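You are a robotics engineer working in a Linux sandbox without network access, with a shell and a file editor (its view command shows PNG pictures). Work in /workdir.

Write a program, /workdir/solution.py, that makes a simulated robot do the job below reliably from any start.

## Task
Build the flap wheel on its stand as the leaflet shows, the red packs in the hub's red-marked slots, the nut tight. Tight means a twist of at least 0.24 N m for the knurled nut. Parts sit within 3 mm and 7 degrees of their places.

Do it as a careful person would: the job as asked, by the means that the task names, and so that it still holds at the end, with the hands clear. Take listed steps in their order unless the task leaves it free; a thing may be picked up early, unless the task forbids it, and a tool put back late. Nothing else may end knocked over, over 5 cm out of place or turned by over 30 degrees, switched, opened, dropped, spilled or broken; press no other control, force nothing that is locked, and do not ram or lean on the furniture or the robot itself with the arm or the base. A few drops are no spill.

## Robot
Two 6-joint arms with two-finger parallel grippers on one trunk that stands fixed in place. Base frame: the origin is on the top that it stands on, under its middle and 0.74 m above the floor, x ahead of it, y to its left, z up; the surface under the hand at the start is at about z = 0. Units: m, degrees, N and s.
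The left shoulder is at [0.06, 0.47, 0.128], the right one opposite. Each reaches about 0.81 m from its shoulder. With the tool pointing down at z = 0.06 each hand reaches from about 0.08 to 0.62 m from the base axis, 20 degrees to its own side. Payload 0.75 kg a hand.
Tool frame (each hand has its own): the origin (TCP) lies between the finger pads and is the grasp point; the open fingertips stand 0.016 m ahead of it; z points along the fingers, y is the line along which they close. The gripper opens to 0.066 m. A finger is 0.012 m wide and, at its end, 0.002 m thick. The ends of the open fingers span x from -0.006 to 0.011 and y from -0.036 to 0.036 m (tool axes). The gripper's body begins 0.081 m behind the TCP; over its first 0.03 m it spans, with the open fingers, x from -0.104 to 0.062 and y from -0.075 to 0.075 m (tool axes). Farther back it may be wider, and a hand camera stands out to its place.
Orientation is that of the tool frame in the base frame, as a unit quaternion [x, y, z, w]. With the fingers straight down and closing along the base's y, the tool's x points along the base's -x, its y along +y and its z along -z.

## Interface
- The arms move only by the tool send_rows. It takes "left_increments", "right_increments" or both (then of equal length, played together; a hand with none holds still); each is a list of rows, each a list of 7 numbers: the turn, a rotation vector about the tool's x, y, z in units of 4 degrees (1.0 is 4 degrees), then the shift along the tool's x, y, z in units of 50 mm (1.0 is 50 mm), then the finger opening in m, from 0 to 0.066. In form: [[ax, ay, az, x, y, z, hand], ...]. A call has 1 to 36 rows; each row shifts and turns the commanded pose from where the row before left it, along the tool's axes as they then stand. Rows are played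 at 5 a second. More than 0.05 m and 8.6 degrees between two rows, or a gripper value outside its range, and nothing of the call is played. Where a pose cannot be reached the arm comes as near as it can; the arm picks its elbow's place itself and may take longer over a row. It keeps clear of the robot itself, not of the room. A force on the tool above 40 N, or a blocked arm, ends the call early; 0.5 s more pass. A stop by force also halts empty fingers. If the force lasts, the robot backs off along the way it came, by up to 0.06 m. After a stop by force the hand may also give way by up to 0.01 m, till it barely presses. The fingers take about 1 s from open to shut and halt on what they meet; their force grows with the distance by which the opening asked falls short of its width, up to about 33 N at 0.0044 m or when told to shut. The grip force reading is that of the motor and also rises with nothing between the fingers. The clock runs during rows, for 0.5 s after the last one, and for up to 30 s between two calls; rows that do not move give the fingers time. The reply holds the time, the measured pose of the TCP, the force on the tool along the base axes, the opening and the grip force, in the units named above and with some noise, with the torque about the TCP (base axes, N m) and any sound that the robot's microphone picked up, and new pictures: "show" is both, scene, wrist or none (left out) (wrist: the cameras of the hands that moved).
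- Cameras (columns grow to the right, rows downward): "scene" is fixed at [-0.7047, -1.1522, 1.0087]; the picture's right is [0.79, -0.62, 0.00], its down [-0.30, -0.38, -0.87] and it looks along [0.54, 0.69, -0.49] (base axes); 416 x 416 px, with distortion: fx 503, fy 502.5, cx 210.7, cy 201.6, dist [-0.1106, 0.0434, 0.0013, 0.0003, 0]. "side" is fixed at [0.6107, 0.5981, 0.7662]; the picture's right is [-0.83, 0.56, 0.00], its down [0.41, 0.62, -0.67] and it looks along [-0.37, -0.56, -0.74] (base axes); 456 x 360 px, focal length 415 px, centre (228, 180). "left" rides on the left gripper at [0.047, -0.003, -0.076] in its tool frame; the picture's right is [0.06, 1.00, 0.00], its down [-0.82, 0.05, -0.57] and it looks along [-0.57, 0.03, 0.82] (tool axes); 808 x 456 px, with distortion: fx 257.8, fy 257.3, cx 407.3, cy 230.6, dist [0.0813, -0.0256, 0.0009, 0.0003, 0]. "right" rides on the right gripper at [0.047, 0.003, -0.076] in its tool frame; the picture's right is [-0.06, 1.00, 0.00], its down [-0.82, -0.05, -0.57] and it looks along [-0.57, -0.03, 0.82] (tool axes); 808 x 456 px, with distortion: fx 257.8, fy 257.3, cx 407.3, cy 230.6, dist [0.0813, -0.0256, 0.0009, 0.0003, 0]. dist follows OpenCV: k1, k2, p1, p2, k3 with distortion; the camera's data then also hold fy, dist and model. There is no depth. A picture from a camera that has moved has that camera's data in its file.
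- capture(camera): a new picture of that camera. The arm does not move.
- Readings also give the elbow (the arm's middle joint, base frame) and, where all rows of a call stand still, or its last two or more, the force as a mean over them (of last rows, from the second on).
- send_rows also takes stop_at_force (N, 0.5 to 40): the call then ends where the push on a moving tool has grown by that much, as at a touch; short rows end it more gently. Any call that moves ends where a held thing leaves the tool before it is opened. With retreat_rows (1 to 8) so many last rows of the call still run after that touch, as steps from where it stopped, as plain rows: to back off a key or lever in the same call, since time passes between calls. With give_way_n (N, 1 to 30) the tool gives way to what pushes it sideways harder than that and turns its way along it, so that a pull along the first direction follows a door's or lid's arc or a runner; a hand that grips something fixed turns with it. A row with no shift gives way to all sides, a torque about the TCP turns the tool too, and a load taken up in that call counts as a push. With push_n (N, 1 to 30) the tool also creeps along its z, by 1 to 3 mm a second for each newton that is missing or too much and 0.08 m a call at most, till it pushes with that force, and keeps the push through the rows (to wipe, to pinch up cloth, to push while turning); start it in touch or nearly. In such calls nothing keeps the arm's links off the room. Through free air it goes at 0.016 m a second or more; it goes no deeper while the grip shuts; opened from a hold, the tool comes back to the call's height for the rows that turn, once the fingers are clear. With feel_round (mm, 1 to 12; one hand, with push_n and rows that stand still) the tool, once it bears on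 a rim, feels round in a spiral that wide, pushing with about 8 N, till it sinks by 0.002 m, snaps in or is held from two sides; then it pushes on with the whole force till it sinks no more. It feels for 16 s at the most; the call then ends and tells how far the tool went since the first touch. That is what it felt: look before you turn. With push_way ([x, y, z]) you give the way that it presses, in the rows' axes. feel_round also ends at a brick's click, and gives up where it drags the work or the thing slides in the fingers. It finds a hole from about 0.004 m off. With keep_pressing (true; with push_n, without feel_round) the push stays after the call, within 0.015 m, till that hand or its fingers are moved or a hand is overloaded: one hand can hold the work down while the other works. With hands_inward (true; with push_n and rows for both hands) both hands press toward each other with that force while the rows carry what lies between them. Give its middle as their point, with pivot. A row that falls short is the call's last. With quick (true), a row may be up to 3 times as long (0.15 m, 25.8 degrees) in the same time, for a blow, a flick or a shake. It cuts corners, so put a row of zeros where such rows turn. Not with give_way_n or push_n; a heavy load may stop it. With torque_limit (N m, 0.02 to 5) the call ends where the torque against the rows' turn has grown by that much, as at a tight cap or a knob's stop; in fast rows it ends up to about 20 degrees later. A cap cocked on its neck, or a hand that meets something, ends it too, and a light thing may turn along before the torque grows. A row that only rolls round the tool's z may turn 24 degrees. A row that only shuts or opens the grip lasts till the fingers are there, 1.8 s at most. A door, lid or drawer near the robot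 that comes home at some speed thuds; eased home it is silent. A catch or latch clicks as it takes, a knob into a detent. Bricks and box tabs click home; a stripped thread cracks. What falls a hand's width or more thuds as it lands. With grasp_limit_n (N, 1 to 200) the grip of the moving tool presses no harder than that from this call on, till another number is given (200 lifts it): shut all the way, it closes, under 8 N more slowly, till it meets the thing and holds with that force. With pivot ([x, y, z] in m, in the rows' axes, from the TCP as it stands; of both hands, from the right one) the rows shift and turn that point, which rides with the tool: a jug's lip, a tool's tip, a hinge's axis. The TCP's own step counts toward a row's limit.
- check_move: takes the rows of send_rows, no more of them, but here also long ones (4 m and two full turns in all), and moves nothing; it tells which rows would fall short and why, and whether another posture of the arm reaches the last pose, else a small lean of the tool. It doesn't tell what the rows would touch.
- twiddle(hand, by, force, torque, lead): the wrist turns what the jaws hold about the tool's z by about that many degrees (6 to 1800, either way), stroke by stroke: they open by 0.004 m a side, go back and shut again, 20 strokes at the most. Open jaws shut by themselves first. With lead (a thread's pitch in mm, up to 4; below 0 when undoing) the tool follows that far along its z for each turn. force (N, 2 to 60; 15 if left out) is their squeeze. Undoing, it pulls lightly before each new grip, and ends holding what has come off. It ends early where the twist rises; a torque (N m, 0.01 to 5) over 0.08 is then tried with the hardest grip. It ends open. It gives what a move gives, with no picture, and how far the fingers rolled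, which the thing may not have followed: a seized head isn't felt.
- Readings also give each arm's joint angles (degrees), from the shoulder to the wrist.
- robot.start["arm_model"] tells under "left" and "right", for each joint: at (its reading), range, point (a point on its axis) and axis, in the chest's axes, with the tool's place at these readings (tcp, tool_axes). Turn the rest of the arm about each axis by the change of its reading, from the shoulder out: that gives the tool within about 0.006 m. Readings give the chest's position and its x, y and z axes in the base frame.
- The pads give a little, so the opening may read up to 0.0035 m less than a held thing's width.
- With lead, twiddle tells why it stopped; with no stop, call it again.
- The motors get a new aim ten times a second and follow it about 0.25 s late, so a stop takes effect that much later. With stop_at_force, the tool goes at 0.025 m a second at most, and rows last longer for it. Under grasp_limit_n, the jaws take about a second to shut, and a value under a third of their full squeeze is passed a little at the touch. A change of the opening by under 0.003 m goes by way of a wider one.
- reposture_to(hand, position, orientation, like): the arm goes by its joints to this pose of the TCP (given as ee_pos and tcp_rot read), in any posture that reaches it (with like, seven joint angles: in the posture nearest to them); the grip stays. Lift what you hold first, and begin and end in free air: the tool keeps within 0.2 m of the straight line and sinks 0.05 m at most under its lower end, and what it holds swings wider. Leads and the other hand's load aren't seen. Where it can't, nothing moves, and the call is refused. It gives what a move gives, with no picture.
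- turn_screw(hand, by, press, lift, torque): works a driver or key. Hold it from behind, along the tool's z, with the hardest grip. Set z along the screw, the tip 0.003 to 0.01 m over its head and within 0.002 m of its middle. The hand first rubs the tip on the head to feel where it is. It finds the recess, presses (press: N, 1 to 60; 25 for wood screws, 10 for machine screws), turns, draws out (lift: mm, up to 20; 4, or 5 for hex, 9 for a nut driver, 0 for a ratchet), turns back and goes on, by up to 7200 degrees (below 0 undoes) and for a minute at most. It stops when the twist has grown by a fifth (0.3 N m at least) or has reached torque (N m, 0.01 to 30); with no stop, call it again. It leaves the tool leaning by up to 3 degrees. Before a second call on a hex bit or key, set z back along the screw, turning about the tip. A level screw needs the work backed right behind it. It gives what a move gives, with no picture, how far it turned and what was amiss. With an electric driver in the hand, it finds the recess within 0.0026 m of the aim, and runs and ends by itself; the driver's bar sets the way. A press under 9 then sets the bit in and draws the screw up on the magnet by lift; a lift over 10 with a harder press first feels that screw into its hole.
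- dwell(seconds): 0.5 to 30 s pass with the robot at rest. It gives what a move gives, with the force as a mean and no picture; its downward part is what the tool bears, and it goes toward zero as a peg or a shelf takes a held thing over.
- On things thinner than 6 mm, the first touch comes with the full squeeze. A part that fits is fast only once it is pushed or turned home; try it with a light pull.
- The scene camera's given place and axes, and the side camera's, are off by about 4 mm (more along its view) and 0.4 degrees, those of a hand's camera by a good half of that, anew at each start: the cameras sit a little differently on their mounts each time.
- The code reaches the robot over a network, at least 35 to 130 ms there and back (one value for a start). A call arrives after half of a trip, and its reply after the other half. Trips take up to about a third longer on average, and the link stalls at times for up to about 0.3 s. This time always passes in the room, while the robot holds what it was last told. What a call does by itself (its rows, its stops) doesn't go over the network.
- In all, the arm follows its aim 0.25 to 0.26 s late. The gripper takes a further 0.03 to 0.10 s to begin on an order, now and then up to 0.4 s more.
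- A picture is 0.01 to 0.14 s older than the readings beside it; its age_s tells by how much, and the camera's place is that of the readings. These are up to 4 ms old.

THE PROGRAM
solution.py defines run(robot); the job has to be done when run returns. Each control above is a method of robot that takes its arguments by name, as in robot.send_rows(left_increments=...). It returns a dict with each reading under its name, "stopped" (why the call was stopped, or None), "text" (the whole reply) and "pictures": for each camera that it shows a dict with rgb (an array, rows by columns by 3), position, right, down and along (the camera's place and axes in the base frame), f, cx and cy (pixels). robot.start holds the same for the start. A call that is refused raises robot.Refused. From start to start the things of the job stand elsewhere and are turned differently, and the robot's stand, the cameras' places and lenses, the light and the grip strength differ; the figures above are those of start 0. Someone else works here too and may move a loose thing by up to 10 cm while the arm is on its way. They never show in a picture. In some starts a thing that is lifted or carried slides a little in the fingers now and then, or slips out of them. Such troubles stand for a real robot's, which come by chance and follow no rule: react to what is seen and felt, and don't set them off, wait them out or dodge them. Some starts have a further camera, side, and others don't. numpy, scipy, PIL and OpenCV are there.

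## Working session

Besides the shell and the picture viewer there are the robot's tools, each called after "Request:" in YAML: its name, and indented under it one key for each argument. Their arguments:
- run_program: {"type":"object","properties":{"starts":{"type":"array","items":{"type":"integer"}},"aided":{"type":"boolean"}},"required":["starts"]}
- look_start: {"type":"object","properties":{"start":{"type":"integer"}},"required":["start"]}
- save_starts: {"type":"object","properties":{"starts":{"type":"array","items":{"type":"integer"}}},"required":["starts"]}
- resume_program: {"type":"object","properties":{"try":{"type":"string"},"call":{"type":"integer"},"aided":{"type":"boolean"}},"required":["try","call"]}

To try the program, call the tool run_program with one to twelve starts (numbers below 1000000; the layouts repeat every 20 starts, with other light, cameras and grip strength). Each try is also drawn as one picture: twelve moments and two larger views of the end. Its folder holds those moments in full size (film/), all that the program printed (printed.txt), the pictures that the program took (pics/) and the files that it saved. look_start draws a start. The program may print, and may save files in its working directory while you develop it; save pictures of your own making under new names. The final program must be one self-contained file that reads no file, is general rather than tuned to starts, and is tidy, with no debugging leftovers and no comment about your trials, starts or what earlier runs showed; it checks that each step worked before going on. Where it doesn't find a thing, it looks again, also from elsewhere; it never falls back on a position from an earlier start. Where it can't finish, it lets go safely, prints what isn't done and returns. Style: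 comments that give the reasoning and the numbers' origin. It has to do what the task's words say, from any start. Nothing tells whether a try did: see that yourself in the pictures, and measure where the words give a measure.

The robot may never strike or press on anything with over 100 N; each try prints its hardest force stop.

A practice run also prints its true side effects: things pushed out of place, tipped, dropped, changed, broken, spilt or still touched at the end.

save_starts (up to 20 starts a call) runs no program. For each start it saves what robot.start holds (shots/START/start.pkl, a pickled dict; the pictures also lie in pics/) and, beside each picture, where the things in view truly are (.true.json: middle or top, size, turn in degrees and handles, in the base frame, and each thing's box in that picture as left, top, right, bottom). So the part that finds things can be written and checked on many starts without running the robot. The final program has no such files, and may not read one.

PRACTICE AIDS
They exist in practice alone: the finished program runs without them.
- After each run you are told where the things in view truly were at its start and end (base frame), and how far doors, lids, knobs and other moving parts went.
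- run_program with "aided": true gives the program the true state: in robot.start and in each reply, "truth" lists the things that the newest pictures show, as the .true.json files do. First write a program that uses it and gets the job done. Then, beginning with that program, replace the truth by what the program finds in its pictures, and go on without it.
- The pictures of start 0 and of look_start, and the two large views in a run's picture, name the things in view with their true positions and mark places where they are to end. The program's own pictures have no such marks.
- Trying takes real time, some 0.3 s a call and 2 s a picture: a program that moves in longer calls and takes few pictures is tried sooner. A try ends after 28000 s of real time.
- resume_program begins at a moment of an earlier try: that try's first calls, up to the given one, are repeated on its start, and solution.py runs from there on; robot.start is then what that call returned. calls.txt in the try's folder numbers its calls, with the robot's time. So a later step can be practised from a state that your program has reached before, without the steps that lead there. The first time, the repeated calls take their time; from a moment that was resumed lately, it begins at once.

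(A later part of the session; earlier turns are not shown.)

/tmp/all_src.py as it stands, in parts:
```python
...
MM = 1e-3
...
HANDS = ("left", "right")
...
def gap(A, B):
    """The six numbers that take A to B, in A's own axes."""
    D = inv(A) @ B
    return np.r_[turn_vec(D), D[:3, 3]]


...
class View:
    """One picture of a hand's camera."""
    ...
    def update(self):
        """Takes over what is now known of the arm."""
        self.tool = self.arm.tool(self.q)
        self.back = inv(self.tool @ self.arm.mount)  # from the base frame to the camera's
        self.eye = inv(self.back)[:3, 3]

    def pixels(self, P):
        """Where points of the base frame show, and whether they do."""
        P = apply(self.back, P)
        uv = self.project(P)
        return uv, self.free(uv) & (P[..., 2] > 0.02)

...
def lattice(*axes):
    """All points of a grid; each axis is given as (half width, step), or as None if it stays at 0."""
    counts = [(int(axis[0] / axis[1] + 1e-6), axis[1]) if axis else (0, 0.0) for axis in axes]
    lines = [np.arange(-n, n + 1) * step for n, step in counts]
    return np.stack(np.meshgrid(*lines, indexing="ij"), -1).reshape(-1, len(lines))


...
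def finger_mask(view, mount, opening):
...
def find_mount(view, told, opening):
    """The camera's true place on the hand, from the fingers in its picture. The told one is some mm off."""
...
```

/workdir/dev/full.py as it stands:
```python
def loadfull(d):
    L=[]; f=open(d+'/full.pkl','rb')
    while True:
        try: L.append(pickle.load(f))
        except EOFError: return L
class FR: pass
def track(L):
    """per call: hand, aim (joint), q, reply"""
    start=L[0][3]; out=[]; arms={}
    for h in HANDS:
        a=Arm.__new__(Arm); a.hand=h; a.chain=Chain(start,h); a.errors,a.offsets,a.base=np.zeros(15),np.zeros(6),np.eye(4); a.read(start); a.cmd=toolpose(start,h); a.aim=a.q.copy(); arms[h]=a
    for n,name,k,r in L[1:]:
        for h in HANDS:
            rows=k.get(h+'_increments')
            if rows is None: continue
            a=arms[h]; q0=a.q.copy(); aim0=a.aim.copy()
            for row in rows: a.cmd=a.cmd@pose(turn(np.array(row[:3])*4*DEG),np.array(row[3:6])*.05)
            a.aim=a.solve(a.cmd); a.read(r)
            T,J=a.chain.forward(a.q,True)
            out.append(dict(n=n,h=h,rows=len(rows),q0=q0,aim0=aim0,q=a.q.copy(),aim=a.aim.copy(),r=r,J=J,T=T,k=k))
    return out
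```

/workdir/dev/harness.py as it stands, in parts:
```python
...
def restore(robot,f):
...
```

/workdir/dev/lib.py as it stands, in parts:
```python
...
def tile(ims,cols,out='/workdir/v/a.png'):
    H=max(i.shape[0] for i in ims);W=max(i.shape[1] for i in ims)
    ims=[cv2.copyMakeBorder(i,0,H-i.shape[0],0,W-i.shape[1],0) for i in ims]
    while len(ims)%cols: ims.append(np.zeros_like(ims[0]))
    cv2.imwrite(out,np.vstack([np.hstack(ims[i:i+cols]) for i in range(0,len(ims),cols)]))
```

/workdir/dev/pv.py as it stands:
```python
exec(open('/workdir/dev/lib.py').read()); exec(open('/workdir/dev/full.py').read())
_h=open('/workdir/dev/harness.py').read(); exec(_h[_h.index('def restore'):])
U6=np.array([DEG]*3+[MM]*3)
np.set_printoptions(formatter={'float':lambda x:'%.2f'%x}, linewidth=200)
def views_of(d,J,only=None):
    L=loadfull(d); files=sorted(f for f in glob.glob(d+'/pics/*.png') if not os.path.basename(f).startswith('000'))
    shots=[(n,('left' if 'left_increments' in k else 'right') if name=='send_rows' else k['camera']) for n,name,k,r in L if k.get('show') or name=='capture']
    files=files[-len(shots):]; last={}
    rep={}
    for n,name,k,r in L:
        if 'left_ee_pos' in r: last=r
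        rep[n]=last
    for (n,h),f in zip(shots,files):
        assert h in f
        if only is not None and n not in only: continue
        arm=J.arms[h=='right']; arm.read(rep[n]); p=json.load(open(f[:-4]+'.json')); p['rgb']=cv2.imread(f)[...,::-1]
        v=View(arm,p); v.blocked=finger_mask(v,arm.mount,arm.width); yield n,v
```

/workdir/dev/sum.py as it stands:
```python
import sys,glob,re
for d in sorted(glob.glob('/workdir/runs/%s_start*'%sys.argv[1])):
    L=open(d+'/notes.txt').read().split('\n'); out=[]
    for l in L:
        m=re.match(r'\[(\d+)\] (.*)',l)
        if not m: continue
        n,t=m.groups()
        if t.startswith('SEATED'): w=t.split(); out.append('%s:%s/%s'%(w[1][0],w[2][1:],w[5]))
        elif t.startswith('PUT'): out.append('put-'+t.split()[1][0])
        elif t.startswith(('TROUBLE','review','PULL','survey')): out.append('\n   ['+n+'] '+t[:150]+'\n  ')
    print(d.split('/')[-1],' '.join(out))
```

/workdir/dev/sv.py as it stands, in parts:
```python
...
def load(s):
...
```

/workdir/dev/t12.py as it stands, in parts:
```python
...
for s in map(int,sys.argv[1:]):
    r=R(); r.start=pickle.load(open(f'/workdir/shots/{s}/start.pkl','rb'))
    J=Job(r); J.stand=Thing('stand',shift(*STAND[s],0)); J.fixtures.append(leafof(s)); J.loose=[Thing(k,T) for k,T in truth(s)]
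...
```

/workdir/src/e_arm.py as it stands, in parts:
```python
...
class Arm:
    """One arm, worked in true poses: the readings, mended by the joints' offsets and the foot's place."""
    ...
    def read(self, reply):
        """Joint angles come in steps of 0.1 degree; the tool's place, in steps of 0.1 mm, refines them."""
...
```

```bash
cd /workdir; python3 dev/sum.py 019; grep -E "measure|PICK|PUT|TROUBLE|review" runs/019_start11/notes.txt | head -30;  grep -E "measure|PICK|PUT|TROUBLE|review" runs/019_start14/notes.txt | head -12
```

```text
019_start10 
   [17] survey 13 121
   f:0.82/1.0 h:0.84/0.4 r:0.58/0.0 r:0.63/0.4 r:0.71/-0.4 r:0.63/2.2 g:0.54/0.5 g:0.57/0.7 g:0.55/0.9 g:0.59/1.2 put-c c:0.74/1.1 s:0.67/2.2 
   [272] PULL True [0.09, -0.21, 0.45]
   n:0.58/-0.1
019_start11 
   [17] survey 13 119
   f:0.79/1.0 put-h 
   [48] TROUBLE the hub is not where it was
   
   [53] review lost [] last [('green', array([24.66, -16.69])), ('hub', array([13.53, -5.97]))]
   
   [55] TROUBLE the hub is not where it was
   
   [61] review lost [] last [('green', array([24.66, -16.69])), ('hub', array([13.54, -5.98]))]
   
   [63] TROUBLE the hub is not where it was
   
   [69] review lost [] last [('green', array([24.66, -16.69])), ('hub', array([13.55, -5.96]))]
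   
   [71] TROUBLE the hub is not where it was
   
   [77] review lost [] last [('green', array([24.66, -16.69])), ('hub', array([13.55, -5.97]))]
   
   [79] TROUBLE the hub is not where it was
   
   [85] review lost [] last [('green', array([24.66, -16.69])), ('hub', array([13.54, -5.98]))]
   
   [87] TROUBLE the hub is not where it was
  
019_start12 
   [17] survey 13 121
   f:0.78/1.6 h:0.85/0.4 r:0.62/0.0 r:0.65/-0.0 r:0.63/0.4 put-r r:0.60/1.0 g:0.57/0.6 g:0.55/0.7 g:0.57/0.4 g:0.61/1.8 c:0.77/0.7 s:0.70/1.9 
   [310] PULL True [-0.47, -0.02, 0.46]
   n:0.57/-0.1
019_start13 
   [17] survey 13 120
   f:0.79/1.3 put-h h:0.89/0.3 r:0.62/0.9 r:0.59/0.9 r:0.55/1.8 r:0.61/0.5 g:0.49/0.6 g:0.52/0.5 g:0.43/0.2 put-g g:0.56/0.9 c:0.71/0.8 s:0.70/1.7 
   [310] PULL True [-0.15, -0.15, 0.55]
   n:0.62/0.9
019_start14 
   [17] survey 10 113
   f:0.77/1.5 
   [38] review lost ['nut'] last [('spacer', array([25.34, -21.72])), ('hub', array([22.47, -14.02]))]
   
   [39] TROUBLE the hub is not where it was
   
   [43] review lost ['hub'] last [('spacer', array([25.34, -21.72])), ('nut', array([55.26, -10.29]))]
   
   [59] review lost ['hub'] last [('spacer', array([25.34, -21.72])), ('nut', array([55.26, -10.29]))]
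   
   [59] TROUBLE the hub is nowhere to be seen
   
   [62] review lost ['hub'] last [('spacer', array([25.34, -21.72])), ('nut', array([55.26, -10.29]))]
   
   [78] review lost ['hub'] last [('spacer', array([25.34, -21.72])), ('nut', array([55.26, -10.29]))]
   
   [78] TROUBLE the hub is nowhere to be seen
   
   [81] review lost ['hub'] last [('spacer', array([25.34, -21.72])), ('nut', array([55.26, -10.29]))]
   
   [97] review lost ['hub'] last [('spacer', array([25.34, -21.72])), ('nut', array([55.26, -10.29]))]
   
   [97] TROUBLE the hub is nowhere to be seen
   
   [100] review lost ['hub'] last [('spacer', array([25.34, -21.72])), ('nut', array([55.26, -10.29]))]
   
   [116] review lost ['hub'] last [('spacer', array([25.34, -21.72])), ('nut', array([55.26, -10.29]))]
   
   [116] TROUBLE the hub is nowhere to be seen
   
   [119] review lost ['hub'] last [('spacer', array([25.34, -21.72])), ('nut', array([55.26, -10.29]))]
   
   [135] review lost ['hub'] last [('spacer', array([25.34, -21.72])), ('nut', array([55.26, -10.29]))]
   
   [135] TROUBLE the hub is nowhere to be seen
  
019_start15 
   [17] survey 12 112
   f:0.79/1.4 
   [42] TROUBLE the hub has slipped out of the fingers
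   
   [48] review lost [] last [('hub', array([32.54, -18.15])), ('green', array([5.98, -22.97]))]
   
   [53] TROUBLE the hub has slipped out of the fingers
   
   [58] review lost [] last [('green', array([5.98, -22.97])), ('hub', array([32.79, -18.24]))]
   h:0.74/0.5 put-g r:0.53/0.2 r:0.58/0.5 r:0.56/0.0 put-r r:0.60/0.1 g:0.55/0.5 g:0.47/0.2 g:0.50/0.5 put-g g:0.42/0.3 c:0.69/1.2 s:0.61/1.5 
   [282] TROUBLE the nut is not where it was
   
   [287] review lost [] last [('nut', array([15.99, -12.43]))]
   
   [288] TROUBLE the nut is not where it was
   
   [293] review lost [] last [('nut', array([16.00, -12.44]))]
   
   [354] PULL True [0.26, -0.05, 0.45]
   n:0.53/-0.2
019_start16 
   [17] survey 12 119
   f:0.78/1.1 h:0.89/0.2 r:0.62/0.5 r:0.58/0.2 r:0.60/0.7 
   [90] review lost [] last [('green', array([9.28, -21.45])), ('red', array([4.86, 19.65]))]
   r:0.61/0.6 g:0.55/0.6 g:0.58/2.3 g:0.47/1.0 g:0.55/0.8 
   [161] TROUBLE the cover is not where it was
   
   [165] review lost [] last [('spacer', array([34.98, -5.19])), ('cover', array([38.69, -14.25]))]
   c:0.75/1.0 s:0.75/2.5 
   [247] PULL True [-0.02, -0.15, 0.46]
   n:0.72/1.0
019_start17 
   [17] survey 13 120
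   f:0.77/1.7 
   [34] TROUBLE the hub is not where it was
   
   [39] review lost [] last [('red', array([9.83, 32.21])), ('hub', array([10.56, -8.71]))]
   h:0.72/0.6 put-g r:0.50/0.8 r:0.57/0.5 r:0.42/1.7 r:0.57/0.2 g:0.53/0.4 g:0.49/0.5 put-g g:0.56/0.5 put-g g:0.51/0.2 c:0.64/1.4 
   [238] TROUBLE the spacer does not go on
   put-s s:0.64/1.9 
   [323] PULL True [-0.38, -0.07, 0.47]
   n:0.48/1.6
[17] PICK left flange [34.05 5.38] pitch 0
[19] measure flange q0.66 [0.01 -0.02 -0.00 -0.03 -0.73 0.60]
[33] PICK right hub [32.92 -7.39] pitch 0
[35] measure hub q0.73 [0.05 0.01 -0.03 0.32 -0.21 0.19]
[41] PUT hub [13.50 -6.00]
[46] PICK left hub [13.56 -6.03] pitch 0
[48] measure hub q0.77 [-0.00 -0.01 -0.02 -0.65 -0.47 0.32]
[48] TROUBLE the hub is not where it was
[53] review lost [] last [('green', array([24.66, -16.69])), ('hub', array([13.53, -5.97]))]
[53] PICK left hub [13.53 -5.97] pitch 0
[55] measure hub q0.77 [-0.02 -0.07 0.08 0.60 -0.45 0.46]
[55] TROUBLE the hub is not where it was
[61] review lost [] last [('green', array([24.66, -16.69])), ('hub', array([13.54, -5.98]))]
[61] PICK left hub [13.54 -5.98] pitch 0
[63] measure hub q0.77 [-0.01 -0.06 0.10 0.25 -0.19 0.37]
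[63] TROUBLE the hub is not where it was
[69] review lost [] last [('green', array([24.66, -16.69])), ('hub', array([13.55, -5.96]))]
[69] PICK left hub [13.55 -5.96] pitch 0
[71] measure hub q0.78 [-0.00 -0.02 0.02 0.18 -0.55 0.11]
[71] TROUBLE the hub is not where it was
[77] review lost [] last [('green', array([24.66, -16.69])), ('hub', array([13.55, -5.97]))]
[77] PICK left hub [13.55 -5.97] pitch 0
[79] measure hub q0.78 [0.00 -0.02 -0.02 0.11 -0.58 0.37]
[79] TROUBLE the hub is not where it was
[85] review lost [] last [('green', array([24.66, -16.69])), ('hub', array([13.54, -5.98]))]
[85] PICK left hub [13.54 -5.98] pitch 0
[87] measure hub q0.77 [-0.02 -0.03 0.01 -0.04 -0.44 0.34]
[87] TROUBLE the hub is not where it was
[17] PICK left flange [15.34 14.79] pitch 0
[19] measure flange q0.67 [-0.02 -0.00 0.00 -0.20 -0.34 0.67]
[38] review lost ['nut'] last [('spacer', array([25.34, -21.72])), ('hub', array([22.47, -14.02]))]
[38] PICK right hub [22.47 -14.02] pitch 0
[39] measure hub q0.04 [0.00 0.00 6.88 9.96 -0.37 0.01]
[39] TROUBLE the hub is not where it was
[43] review lost ['hub'] last [('spacer', array([25.34, -21.72])), ('nut', array([55.26, -10.29]))]
[59] review lost ['hub'] last [('spacer', array([25.34, -21.72])), ('nut', array([55.26, -10.29]))]
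[59] TROUBLE the hub is nowhere to be seen
[62] review lost ['hub'] last [('spacer', array([25.34, -21.72])), ('nut', array([55.26, -10.29]))]
[78] review lost ['hub'] last [('spacer', array([25.34, -21.72])), ('nut', array([55.26, -10.29]))]
[78] TROUBLE the hub is nowhere to be seen
```

```bash
cd /workdir; cat > dev/t14.py <<'EOF'
exec(open('/workdir/dev/pv.py').read())
PAL=np.array([(0,0,0),(0,0,0),(0,0,0),(0,0,255),(255,0,0),(0,200,0),(0,255,255),(128,128,128),(140,190,210)],np.uint8)
ims=[]
for spec in sys.argv[1:]:
    d,ns=spec.split(':'); d='/workdir/runs/'+d; J=restore(None,glob.glob(d+'/state_survey*')[0])
    print([a.table_tint for a in J.arms])
    for n,v in views_of(d,J,list(map(int,ns.split(',')))):
        ims+=[v.rgb[:300,:,::-1].copy(),PAL[v.paint][:300]]
tile(ims,2)
EOF
python3 dev/t14.py 019_start11:48 019_start14:41,42 019_start15:282
```

```text
[array([0.09, -0.17], dtype=float32), array([0.12, -0.19], dtype=float32)]
[array([0.08, -0.22], dtype=float32), array([0.00, -0.05], dtype=float32)]
[array([0.07, -0.18], dtype=float32), array([0.09, -0.19], dtype=float32)]
```

View /workdir/v/a.png

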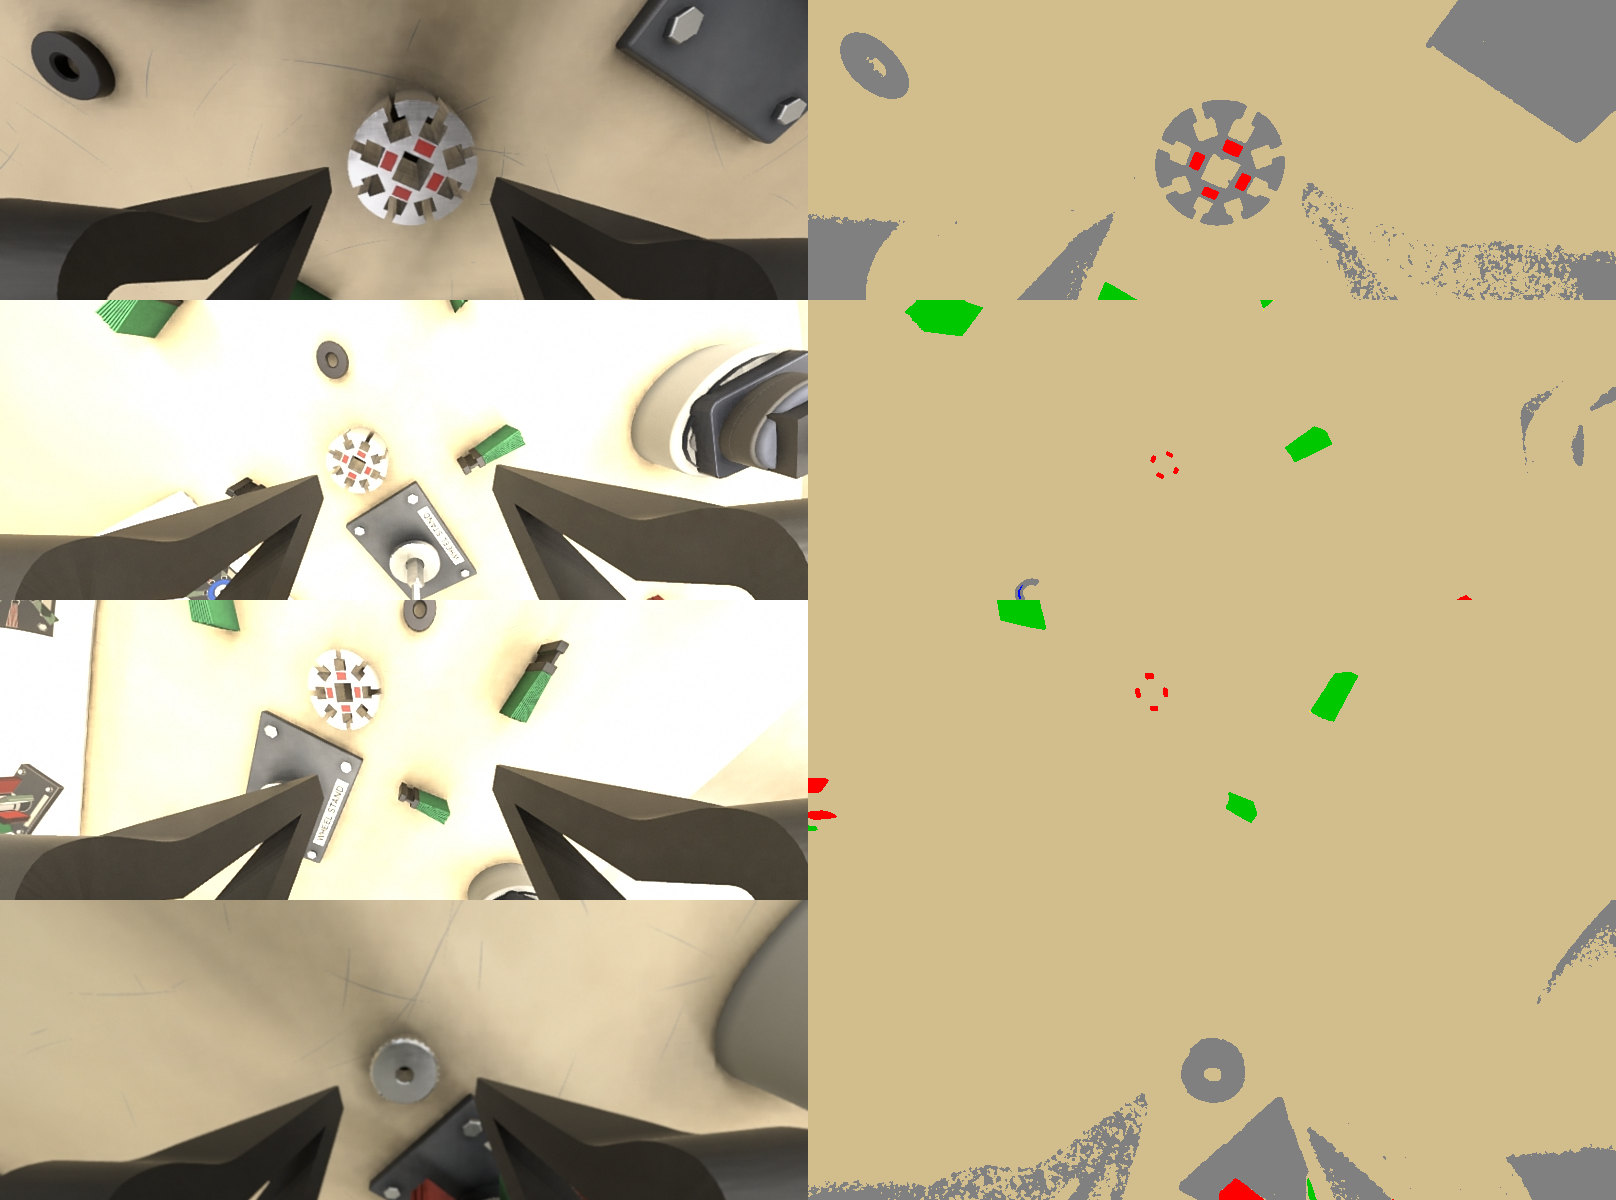

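Request:
save_starts:
  starts: [20,21,22,23,24,25,26,27,28,29,30,31,32,33,34,35,36,37,38,39]

```text
shots/20: start.pkl, pics/000_scene.true.json, pics/000_right.true.json, pics/000_left.true.json, pics/000_side.true.json
shots/21: start.pkl, pics/000_scene.true.json, pics/000_right.true.json, pics/000_left.true.json, pics/000_side.true.json
shots/22: start.pkl, pics/000_scene.true.json, pics/000_right.true.json, pics/000_left.true.json, pics/000_side.true.json
shots/23: start.pkl, pics/000_scene.true.json, pics/000_right.true.json, pics/000_left.true.json, pics/000_side.true.json
shots/24: start.pkl, pics/000_scene.true.json, pics/000_right.true.json, pics/000_left.true.json, pics/000_side.true.json
shots/25: start.pkl, pics/000_scene.true.json, pics/000_right.true.json, pics/000_left.true.json, pics/000_side.true.json
shots/26: start.pkl, pics/000_scene.true.json, pics/000_right.true.json, pics/000_left.true.json, pics/000_side.true.json
shots/27: start.pkl, pics/000_scene.true.json, pics/000_right.true.json, pics/000_left.true.json, pics/000_side.true.json
shots/28: start.pkl, pics/000_scene.true.json, pics/000_right.true.json, pics/000_left.true.json, pics/000_side.true.json
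shots/29: start.pkl, pics/000_scene.true.json, pics/000_right.true.json, pics/000_left.true.json, pics/000_side.true.json
shots/30: start.pkl, pics/000_scene.true.json, pics/000_right.true.json, pics/000_left.true.json, pics/000_side.true.json
shots/31: start.pkl, pics/000_scene.true.json, pics/000_right.true.json, pics/000_left.true.json, pics/000_side.true.json
shots/32: start.pkl, pics/000_scene.true.json, pics/000_right.true.json, pics/000_left.true.json, pics/000_side.true.json
shots/33: start.pkl, pics/000_scene.true.json, pics/000_right.true.json, pics/000_left.true.json, pics/000_side.true.json
shots/34: start.pkl, pics/000_scene.true.json, pics/000_right.true.json, pics/000_left.true.json, pics/000_side.true.json
shots/35: start.pkl, pics/000_scene.true.json, pics/000_right.true.json, pics/000_left.true.json, pics/000_side.true.json
shots/36: start.pkl, pics/000_scene.true.json, pics/000_right.true.json, pics/000_left.true.json, pics/000_side.true.json
shots/37: start.pkl, pics/000_scene.true.json, pics/000_right.true.json, pics/000_left.true.json, pics/000_side.true.json
shots/38: start.pkl, pics/000_scene.true.json, pics/000_right.true.json, pics/000_left.true.json, pics/000_side.true.json
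shots/39: start.pkl, pics/000_scene.true.json, pics/000_right.true.json, pics/000_left.true.json, pics/000_side.true.json
```

Request:
save_starts:
  starts: [40,41,42,43,44,45,46,47,48,49,50,51,52,53,54,55,56,57,58,59]

```text
shots/40: start.pkl, pics/000_scene.true.json, pics/000_right.true.json, pics/000_left.true.json, pics/000_side.true.json
shots/41: start.pkl, pics/000_scene.true.json, pics/000_right.true.json, pics/000_left.true.json, pics/000_side.true.json
shots/42: start.pkl, pics/000_scene.true.json, pics/000_right.true.json, pics/000_left.true.json, pics/000_side.true.json
shots/43: start.pkl, pics/000_scene.true.json, pics/000_right.true.json, pics/000_left.true.json, pics/000_side.true.json
shots/44: start.pkl, pics/000_scene.true.json, pics/000_right.true.json, pics/000_left.true.json, pics/000_side.true.json
shots/45: start.pkl, pics/000_scene.true.json, pics/000_right.true.json, pics/000_left.true.json, pics/000_side.true.json
shots/46: start.pkl, pics/000_scene.true.json, pics/000_right.true.json, pics/000_left.true.json, pics/000_side.true.json
shots/47: start.pkl, pics/000_scene.true.json, pics/000_right.true.json, pics/000_left.true.json, pics/000_side.true.json
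shots/48: start.pkl, pics/000_scene.true.json, pics/000_right.true.json, pics/000_left.true.json, pics/000_side.true.json
shots/49: start.pkl, pics/000_scene.true.json, pics/000_right.true.json, pics/000_left.true.json, pics/000_side.true.json
shots/50: start.pkl, pics/000_scene.true.json, pics/000_right.true.json, pics/000_left.true.json, pics/000_side.true.json
shots/51: start.pkl, pics/000_scene.true.json, pics/000_right.true.json, pics/000_left.true.json, pics/000_side.true.json
shots/52: start.pkl, pics/000_scene.true.json, pics/000_right.true.json, pics/000_left.true.json, pics/000_side.true.json
shots/53: start.pkl, pics/000_scene.true.json, pics/000_right.true.json, pics/000_left.true.json, pics/000_side.true.json
shots/54: start.pkl, pics/000_scene.true.json, pics/000_right.true.json, pics/000_left.true.json, pics/000_side.true.json
shots/55: start.pkl, pics/000_scene.true.json, pics/000_right.true.json, pics/000_left.true.json, pics/000_side.true.json
shots/56: start.pkl, pics/000_scene.true.json, pics/000_right.true.json, pics/000_left.true.json, pics/000_side.true.json
shots/57: start.pkl, pics/000_scene.true.json, pics/000_right.true.json, pics/000_left.true.json, pics/000_side.true.json
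shots/58: start.pkl, pics/000_scene.true.json, pics/000_right.true.json, pics/000_left.true.json, pics/000_side.true.json
shots/59: start.pkl, pics/000_scene.true.json, pics/000_right.true.json, pics/000_left.true.json, pics/000_side.true.json
```

Request:
save_starts:
  starts: [60,61,62,63,64,65,66,67,68,69,70,71,72,73,74,75,76,77,78,79]

```text
shots/60: start.pkl, pics/000_scene.true.json, pics/000_right.true.json, pics/000_left.true.json, pics/000_side.true.json
shots/61: start.pkl, pics/000_scene.true.json, pics/000_right.true.json, pics/000_left.true.json, pics/000_side.true.json
shots/62: start.pkl, pics/000_scene.true.json, pics/000_right.true.json, pics/000_left.true.json, pics/000_side.true.json
shots/63: start.pkl, pics/000_scene.true.json, pics/000_right.true.json, pics/000_left.true.json, pics/000_side.true.json
shots/64: start.pkl, pics/000_scene.true.json, pics/000_right.true.json, pics/000_left.true.json, pics/000_side.true.json
shots/65: start.pkl, pics/000_scene.true.json, pics/000_right.true.json, pics/000_left.true.json, pics/000_side.true.json
shots/66: start.pkl, pics/000_scene.true.json, pics/000_right.true.json, pics/000_left.true.json, pics/000_side.true.json
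shots/67: start.pkl, pics/000_scene.true.json, pics/000_right.true.json, pics/000_left.true.json, pics/000_side.true.json
shots/68: start.pkl, pics/000_scene.true.json, pics/000_right.true.json, pics/000_left.true.json, pics/000_side.true.json
shots/69: start.pkl, pics/000_scene.true.json, pics/000_right.true.json, pics/000_left.true.json, pics/000_side.true.json
shots/70: start.pkl, pics/000_scene.true.json, pics/000_right.true.json, pics/000_left.true.json, pics/000_side.true.json
shots/71: start.pkl, pics/000_scene.true.json, pics/000_right.true.json, pics/000_left.true.json, pics/000_side.true.json
shots/72: start.pkl, pics/000_scene.true.json, pics/000_right.true.json, pics/000_left.true.json, pics/000_side.true.json
shots/73: start.pkl, pics/000_scene.true.json, pics/000_right.true.json, pics/000_left.true.json, pics/000_side.true.json
shots/74: start.pkl, pics/000_scene.true.json, pics/000_right.true.json, pics/000_left.true.json, pics/000_side.true.json
shots/75: start.pkl, pics/000_scene.true.json, pics/000_right.true.json, pics/000_left.true.json, pics/000_side.true.json
shots/76: start.pkl, pics/000_scene.true.json, pics/000_right.true.json, pics/000_left.true.json, pics/000_side.true.json
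shots/77: start.pkl, pics/000_scene.true.json, pics/000_right.true.json, pics/000_left.true.json, pics/000_side.true.json
shots/78: start.pkl, pics/000_scene.true.json, pics/000_right.true.json, pics/000_left.true.json, pics/000_side.true.json
shots/79: start.pkl, pics/000_scene.true.json, pics/000_right.true.json, pics/000_left.true.json, pics/000_side.true.json
```

Request:
save_starts:
  starts: [80,81,82,83,84,85,86,87,88,89,90,91,92,93,94,95,96,97,98,99]

```text
shots/80: start.pkl, pics/000_scene.true.json, pics/000_right.true.json, pics/000_left.true.json, pics/000_side.true.json
shots/81: start.pkl, pics/000_scene.true.json, pics/000_right.true.json, pics/000_left.true.json, pics/000_side.true.json
shots/82: start.pkl, pics/000_scene.true.json, pics/000_right.true.json, pics/000_left.true.json, pics/000_side.true.json
shots/83: start.pkl, pics/000_scene.true.json, pics/000_right.true.json, pics/000_left.true.json, pics/000_side.true.json
shots/84: start.pkl, pics/000_scene.true.json, pics/000_right.true.json, pics/000_left.true.json, pics/000_side.true.json
shots/85: start.pkl, pics/000_scene.true.json, pics/000_right.true.json, pics/000_left.true.json, pics/000_side.true.json
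shots/86: start.pkl, pics/000_scene.true.json, pics/000_right.true.json, pics/000_left.true.json, pics/000_side.true.json
shots/87: start.pkl, pics/000_scene.true.json, pics/000_right.true.json, pics/000_left.true.json, pics/000_side.true.json
shots/88: start.pkl, pics/000_scene.true.json, pics/000_right.true.json, pics/000_left.true.json, pics/000_side.true.json
shots/89: start.pkl, pics/000_scene.true.json, pics/000_right.true.json, pics/000_left.true.json, pics/000_side.true.json
shots/90: start.pkl, pics/000_scene.true.json, pics/000_right.true.json, pics/000_left.true.json, pics/000_side.true.json
shots/91: start.pkl, pics/000_scene.true.json, pics/000_right.true.json, pics/000_left.true.json, pics/000_side.true.json
shots/92: start.pkl, pics/000_scene.true.json, pics/000_right.true.json, pics/000_left.true.json, pics/000_side.true.json
shots/93: start.pkl, pics/000_scene.true.json, pics/000_right.true.json, pics/000_left.true.json, pics/000_side.true.json
shots/94: start.pkl, pics/000_scene.true.json, pics/000_right.true.json, pics/000_left.true.json, pics/000_side.true.json
shots/95: start.pkl, pics/000_scene.true.json, pics/000_right.true.json, pics/000_left.true.json, pics/000_side.true.json
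shots/96: start.pkl, pics/000_scene.true.json, pics/000_right.true.json, pics/000_left.true.json, pics/000_side.true.json
shots/97: start.pkl, pics/000_scene.true.json, pics/000_right.true.json, pics/000_left.true.json, pics/000_side.true.json
shots/98: start.pkl, pics/000_scene.true.json, pics/000_right.true.json, pics/000_left.true.json, pics/000_side.true.json
shots/99: start.pkl, pics/000_scene.true.json, pics/000_right.true.json, pics/000_left.true.json, pics/000_side.true.json
```

```bash
cd /workdir; cat > dev/t15.py <<'EOF'
exec(open('/workdir/dev/lib.py').read())
class R: pass
rows=[]
for s in range(100):
    r=R(); r.start=pickle.load(open(f'/workdir/shots/{s}/start.pkl','rb'))
    for h in HANDS:
        a=Arm(r,h); v=View(a,r.start['pictures'][h]); m,q=find_mount(v,a.mount,a.width); d=gap(a.mount,m); a.mount=m; v.update(); v.blocked=finger_mask(v,m,a.width)
        uv,seen=v.pixels(lattice((0.18, 0.005), (0.3, 0.005), None) + (0.27, 0, 0)); px=np.rint(uv[seen]).astype(int); c=v.soft[px[:,1],px[:,0]]
        med=np.median(c,0); t=np.log(med+10)
        g=v.rgb[...,1].astype(np.float32); hp=(g-cv2.GaussianBlur(g,(0,0),1.5))[px[:,1],px[:,0]]
        rows.append((s,h,med,(c[:,0]>250).mean(),(c[:,2]>250).mean(),t[0]-t[1],t[2]-t[1],np.median(np.abs(hp))*1.48,q,d[3:]/MM,v.rgb))
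rows.sort(key=lambda r:r[2].sum())
for r in rows[:6]+rows[95:98]+rows[-22:]: print(r[0],r[1],r[2].round(),'sat %.2f %.2f tint %.2f %.2f noise %.1f q %.2f'%r[3:9],r[9].round(1))
A=np.array([r[3:9] for r in rows]); print(np.percentile(A,[0,5,50,95,100],axis=0))
print([ (r[0],r[1],round(r[8],2)) for r in sorted(rows,key=lambda r:r[8])[:6]])
noisy=sorted(rows,key=lambda r:-r[7])[:2]; 
sel=rows[:2]+rows[-4:]+noisy
ims=[]
for r in sel:
    im=r[-1][:300,:,::-1].copy(); cv2.putText(im,'%d %s'%r[:2],(5,20),0,.6,(0,0,255),2); ims.append(im)
tile(ims,2)
EOF
python3 dev/t15.py
```

```text
90 left [143. 133. 105.] sat 0.00 0.00 tint 0.07 -0.22 noise 1.0 q 0.91 [-0.3  2.  -4.7]
21 right [145. 134. 107.] sat 0.00 0.00 tint 0.08 -0.21 noise 0.9 q 0.94 [-0.5  2.1  0.1]
13 right [149. 132. 105.] sat 0.00 0.00 tint 0.11 -0.22 noise 0.8 q 0.90 [-0.7 -1.   3.3]
24 left [155. 136. 106.] sat 0.00 0.00 tint 0.12 -0.23 noise 1.0 q 0.94 [-0.2  1.7  0. ]
49 left [149. 140. 109.] sat 0.00 0.00 tint 0.06 -0.23 noise 0.9 q 0.93 [-0.1  2.3 -3.9]
61 left [156. 138. 107.] sat 0.00 0.00 tint 0.11 -0.23 noise 0.8 q 0.85 [0.8 0.7 3.6]
77 left [189. 167. 133.] sat 0.01 0.01 tint 0.11 -0.21 noise 1.0 q 0.92 [-0.5 -0.2 -2.1]
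99 right [190. 168. 132.] sat 0.00 0.00 tint 0.12 -0.23 noise 1.0 q 0.94 [-1.3 -0.7  2.9]
47 left [184. 169. 137.] sat 0.00 0.00 tint 0.08 -0.20 noise 1.0 q 0.93 [-1.7 -0.6  4.8]
74 right [227. 203. 157.] sat 0.07 0.00 tint 0.11 -0.24 noise 1.2 q 0.95 [-1.7  0.4 -0.6]
11 right [227. 199. 162.] sat 0.12 0.00 tint 0.13 -0.20 noise 1.0 q 0.88 [-0.1 -1.1 -1.1]
81 right [228. 202. 159.] sat 0.00 0.00 tint 0.12 -0.23 noise 0.9 q 0.87 [ 1.9 -0.8  0.3]
93 left [239. 198. 153.] sat 0.31 0.00 tint 0.18 -0.25 noise 1.0 q 0.92 [-1.4 -0.   4. ]
31 right [222. 202. 168.] sat 0.10 0.00 tint 0.09 -0.18 noise 1.2 q 0.89 [ 0.9 -0.9  4.7]
44 left [226. 203. 166.] sat 0.00 0.00 tint 0.10 -0.19 noise 0.7 q 0.88 [3.1 0.3 0.5]
63 right [225. 203. 167.] sat 0.03 0.01 tint 0.10 -0.19 noise 0.9 q 0.90 [ 1.5 -1.7 -2.5]
39 left [226. 205. 165.] sat 0.00 0.00 tint 0.09 -0.20 noise 0.8 q 0.84 [ 3.7  1.1 -0.6]
34 right [227. 208. 167.] sat 0.12 0.00 tint 0.08 -0.21 noise 1.0 q 0.93 [ 0.8  0.8 -2.2]
68 left [228. 205. 170.] sat 0.01 0.00 tint 0.10 -0.18 noise 1.0 q 0.88 [-0.5 -0.6 -0.9]
59 right [215. 204. 185.] sat 0.00 0.00 tint 0.05 -0.09 noise 1.1 q 0.94 [ 1.2 -2.6  3.2]
89 right [227. 210. 168.] sat 0.08 0.01 tint 0.08 -0.21 noise 1.2 q 0.94 [2.1 0.4 2.4]
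71 left [236. 209. 163.] sat 0.16 0.04 tint 0.12 -0.24 noise 1.2 q 0.94 [-0.1  2.3  2.5]
51 left [222. 210. 181.] sat 0.01 0.01 tint 0.05 -0.14 noise 1.1 q 0.90 [1.7 1.6 1.7]
69 right [239. 208. 168.] sat 0.20 0.02 tint 0.13 -0.20 noise 1.0 q 0.94 [-4.6 -1.   0. ]
44 right [254. 210. 160.] sat 0.67 0.01 tint 0.18 -0.26 noise 0.9 q 0.92 [-2.8 -0.9 -1.8]
83 right [235. 218. 177.] sat 0.01 0.00 tint 0.07 -0.20 noise 0.9 q 0.90 [ 3.  -0.8 -1. ]
51 right [231. 219. 187.] sat 0.13 0.12 tint 0.05 -0.15 noise 1.0 q 0.90 [-2.2  1.1  1.4]
39 right [243. 229. 188.] sat 0.13 0.00 tint 0.05 -0.19 noise 1.1 q 0.92 [-0.1  0.7 -4.1]
60 left [254. 226. 182.] sat 0.67 0.01 tint 0.11 -0.21 noise 1.1 q 0.91 [ 0.8 -0.4 -3. ]
93 right [247. 233. 190.] sat 0.45 0.01 tint 0.06 -0.19 noise 1.1 q 0.94 [ 0.9 -0.2  0.2]
14 right [255. 254. 242.] sat 0.80 0.32 tint 0.00 -0.05 noise 0.7 q 0.94 [0.7 0.8 2.5]
[[ 0.      0.     -0.0209 -0.3221  0.7313  0.826 ]
 [ 0.      0.      0.0382 -0.2608  0.8439  0.868 ]
 [ 0.0004  0.0002  0.0927 -0.205   0.9774  0.9247]
 [ 0.1227  0.0158  0.1403 -0.1455  1.1166  0.944 ]
 [ 0.8026  0.3161  0.2445 -0.0484  1.3211  0.9489]]
[(17, 'right', np.float64(0.83)), (59, 'left', np.float64(0.84)), (39, 'left', np.float64(0.84)), (99, 'left', np.float64(0.85)), (61, 'left', np.float64(0.85)), (57, 'right', np.float64(0.86))]
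```

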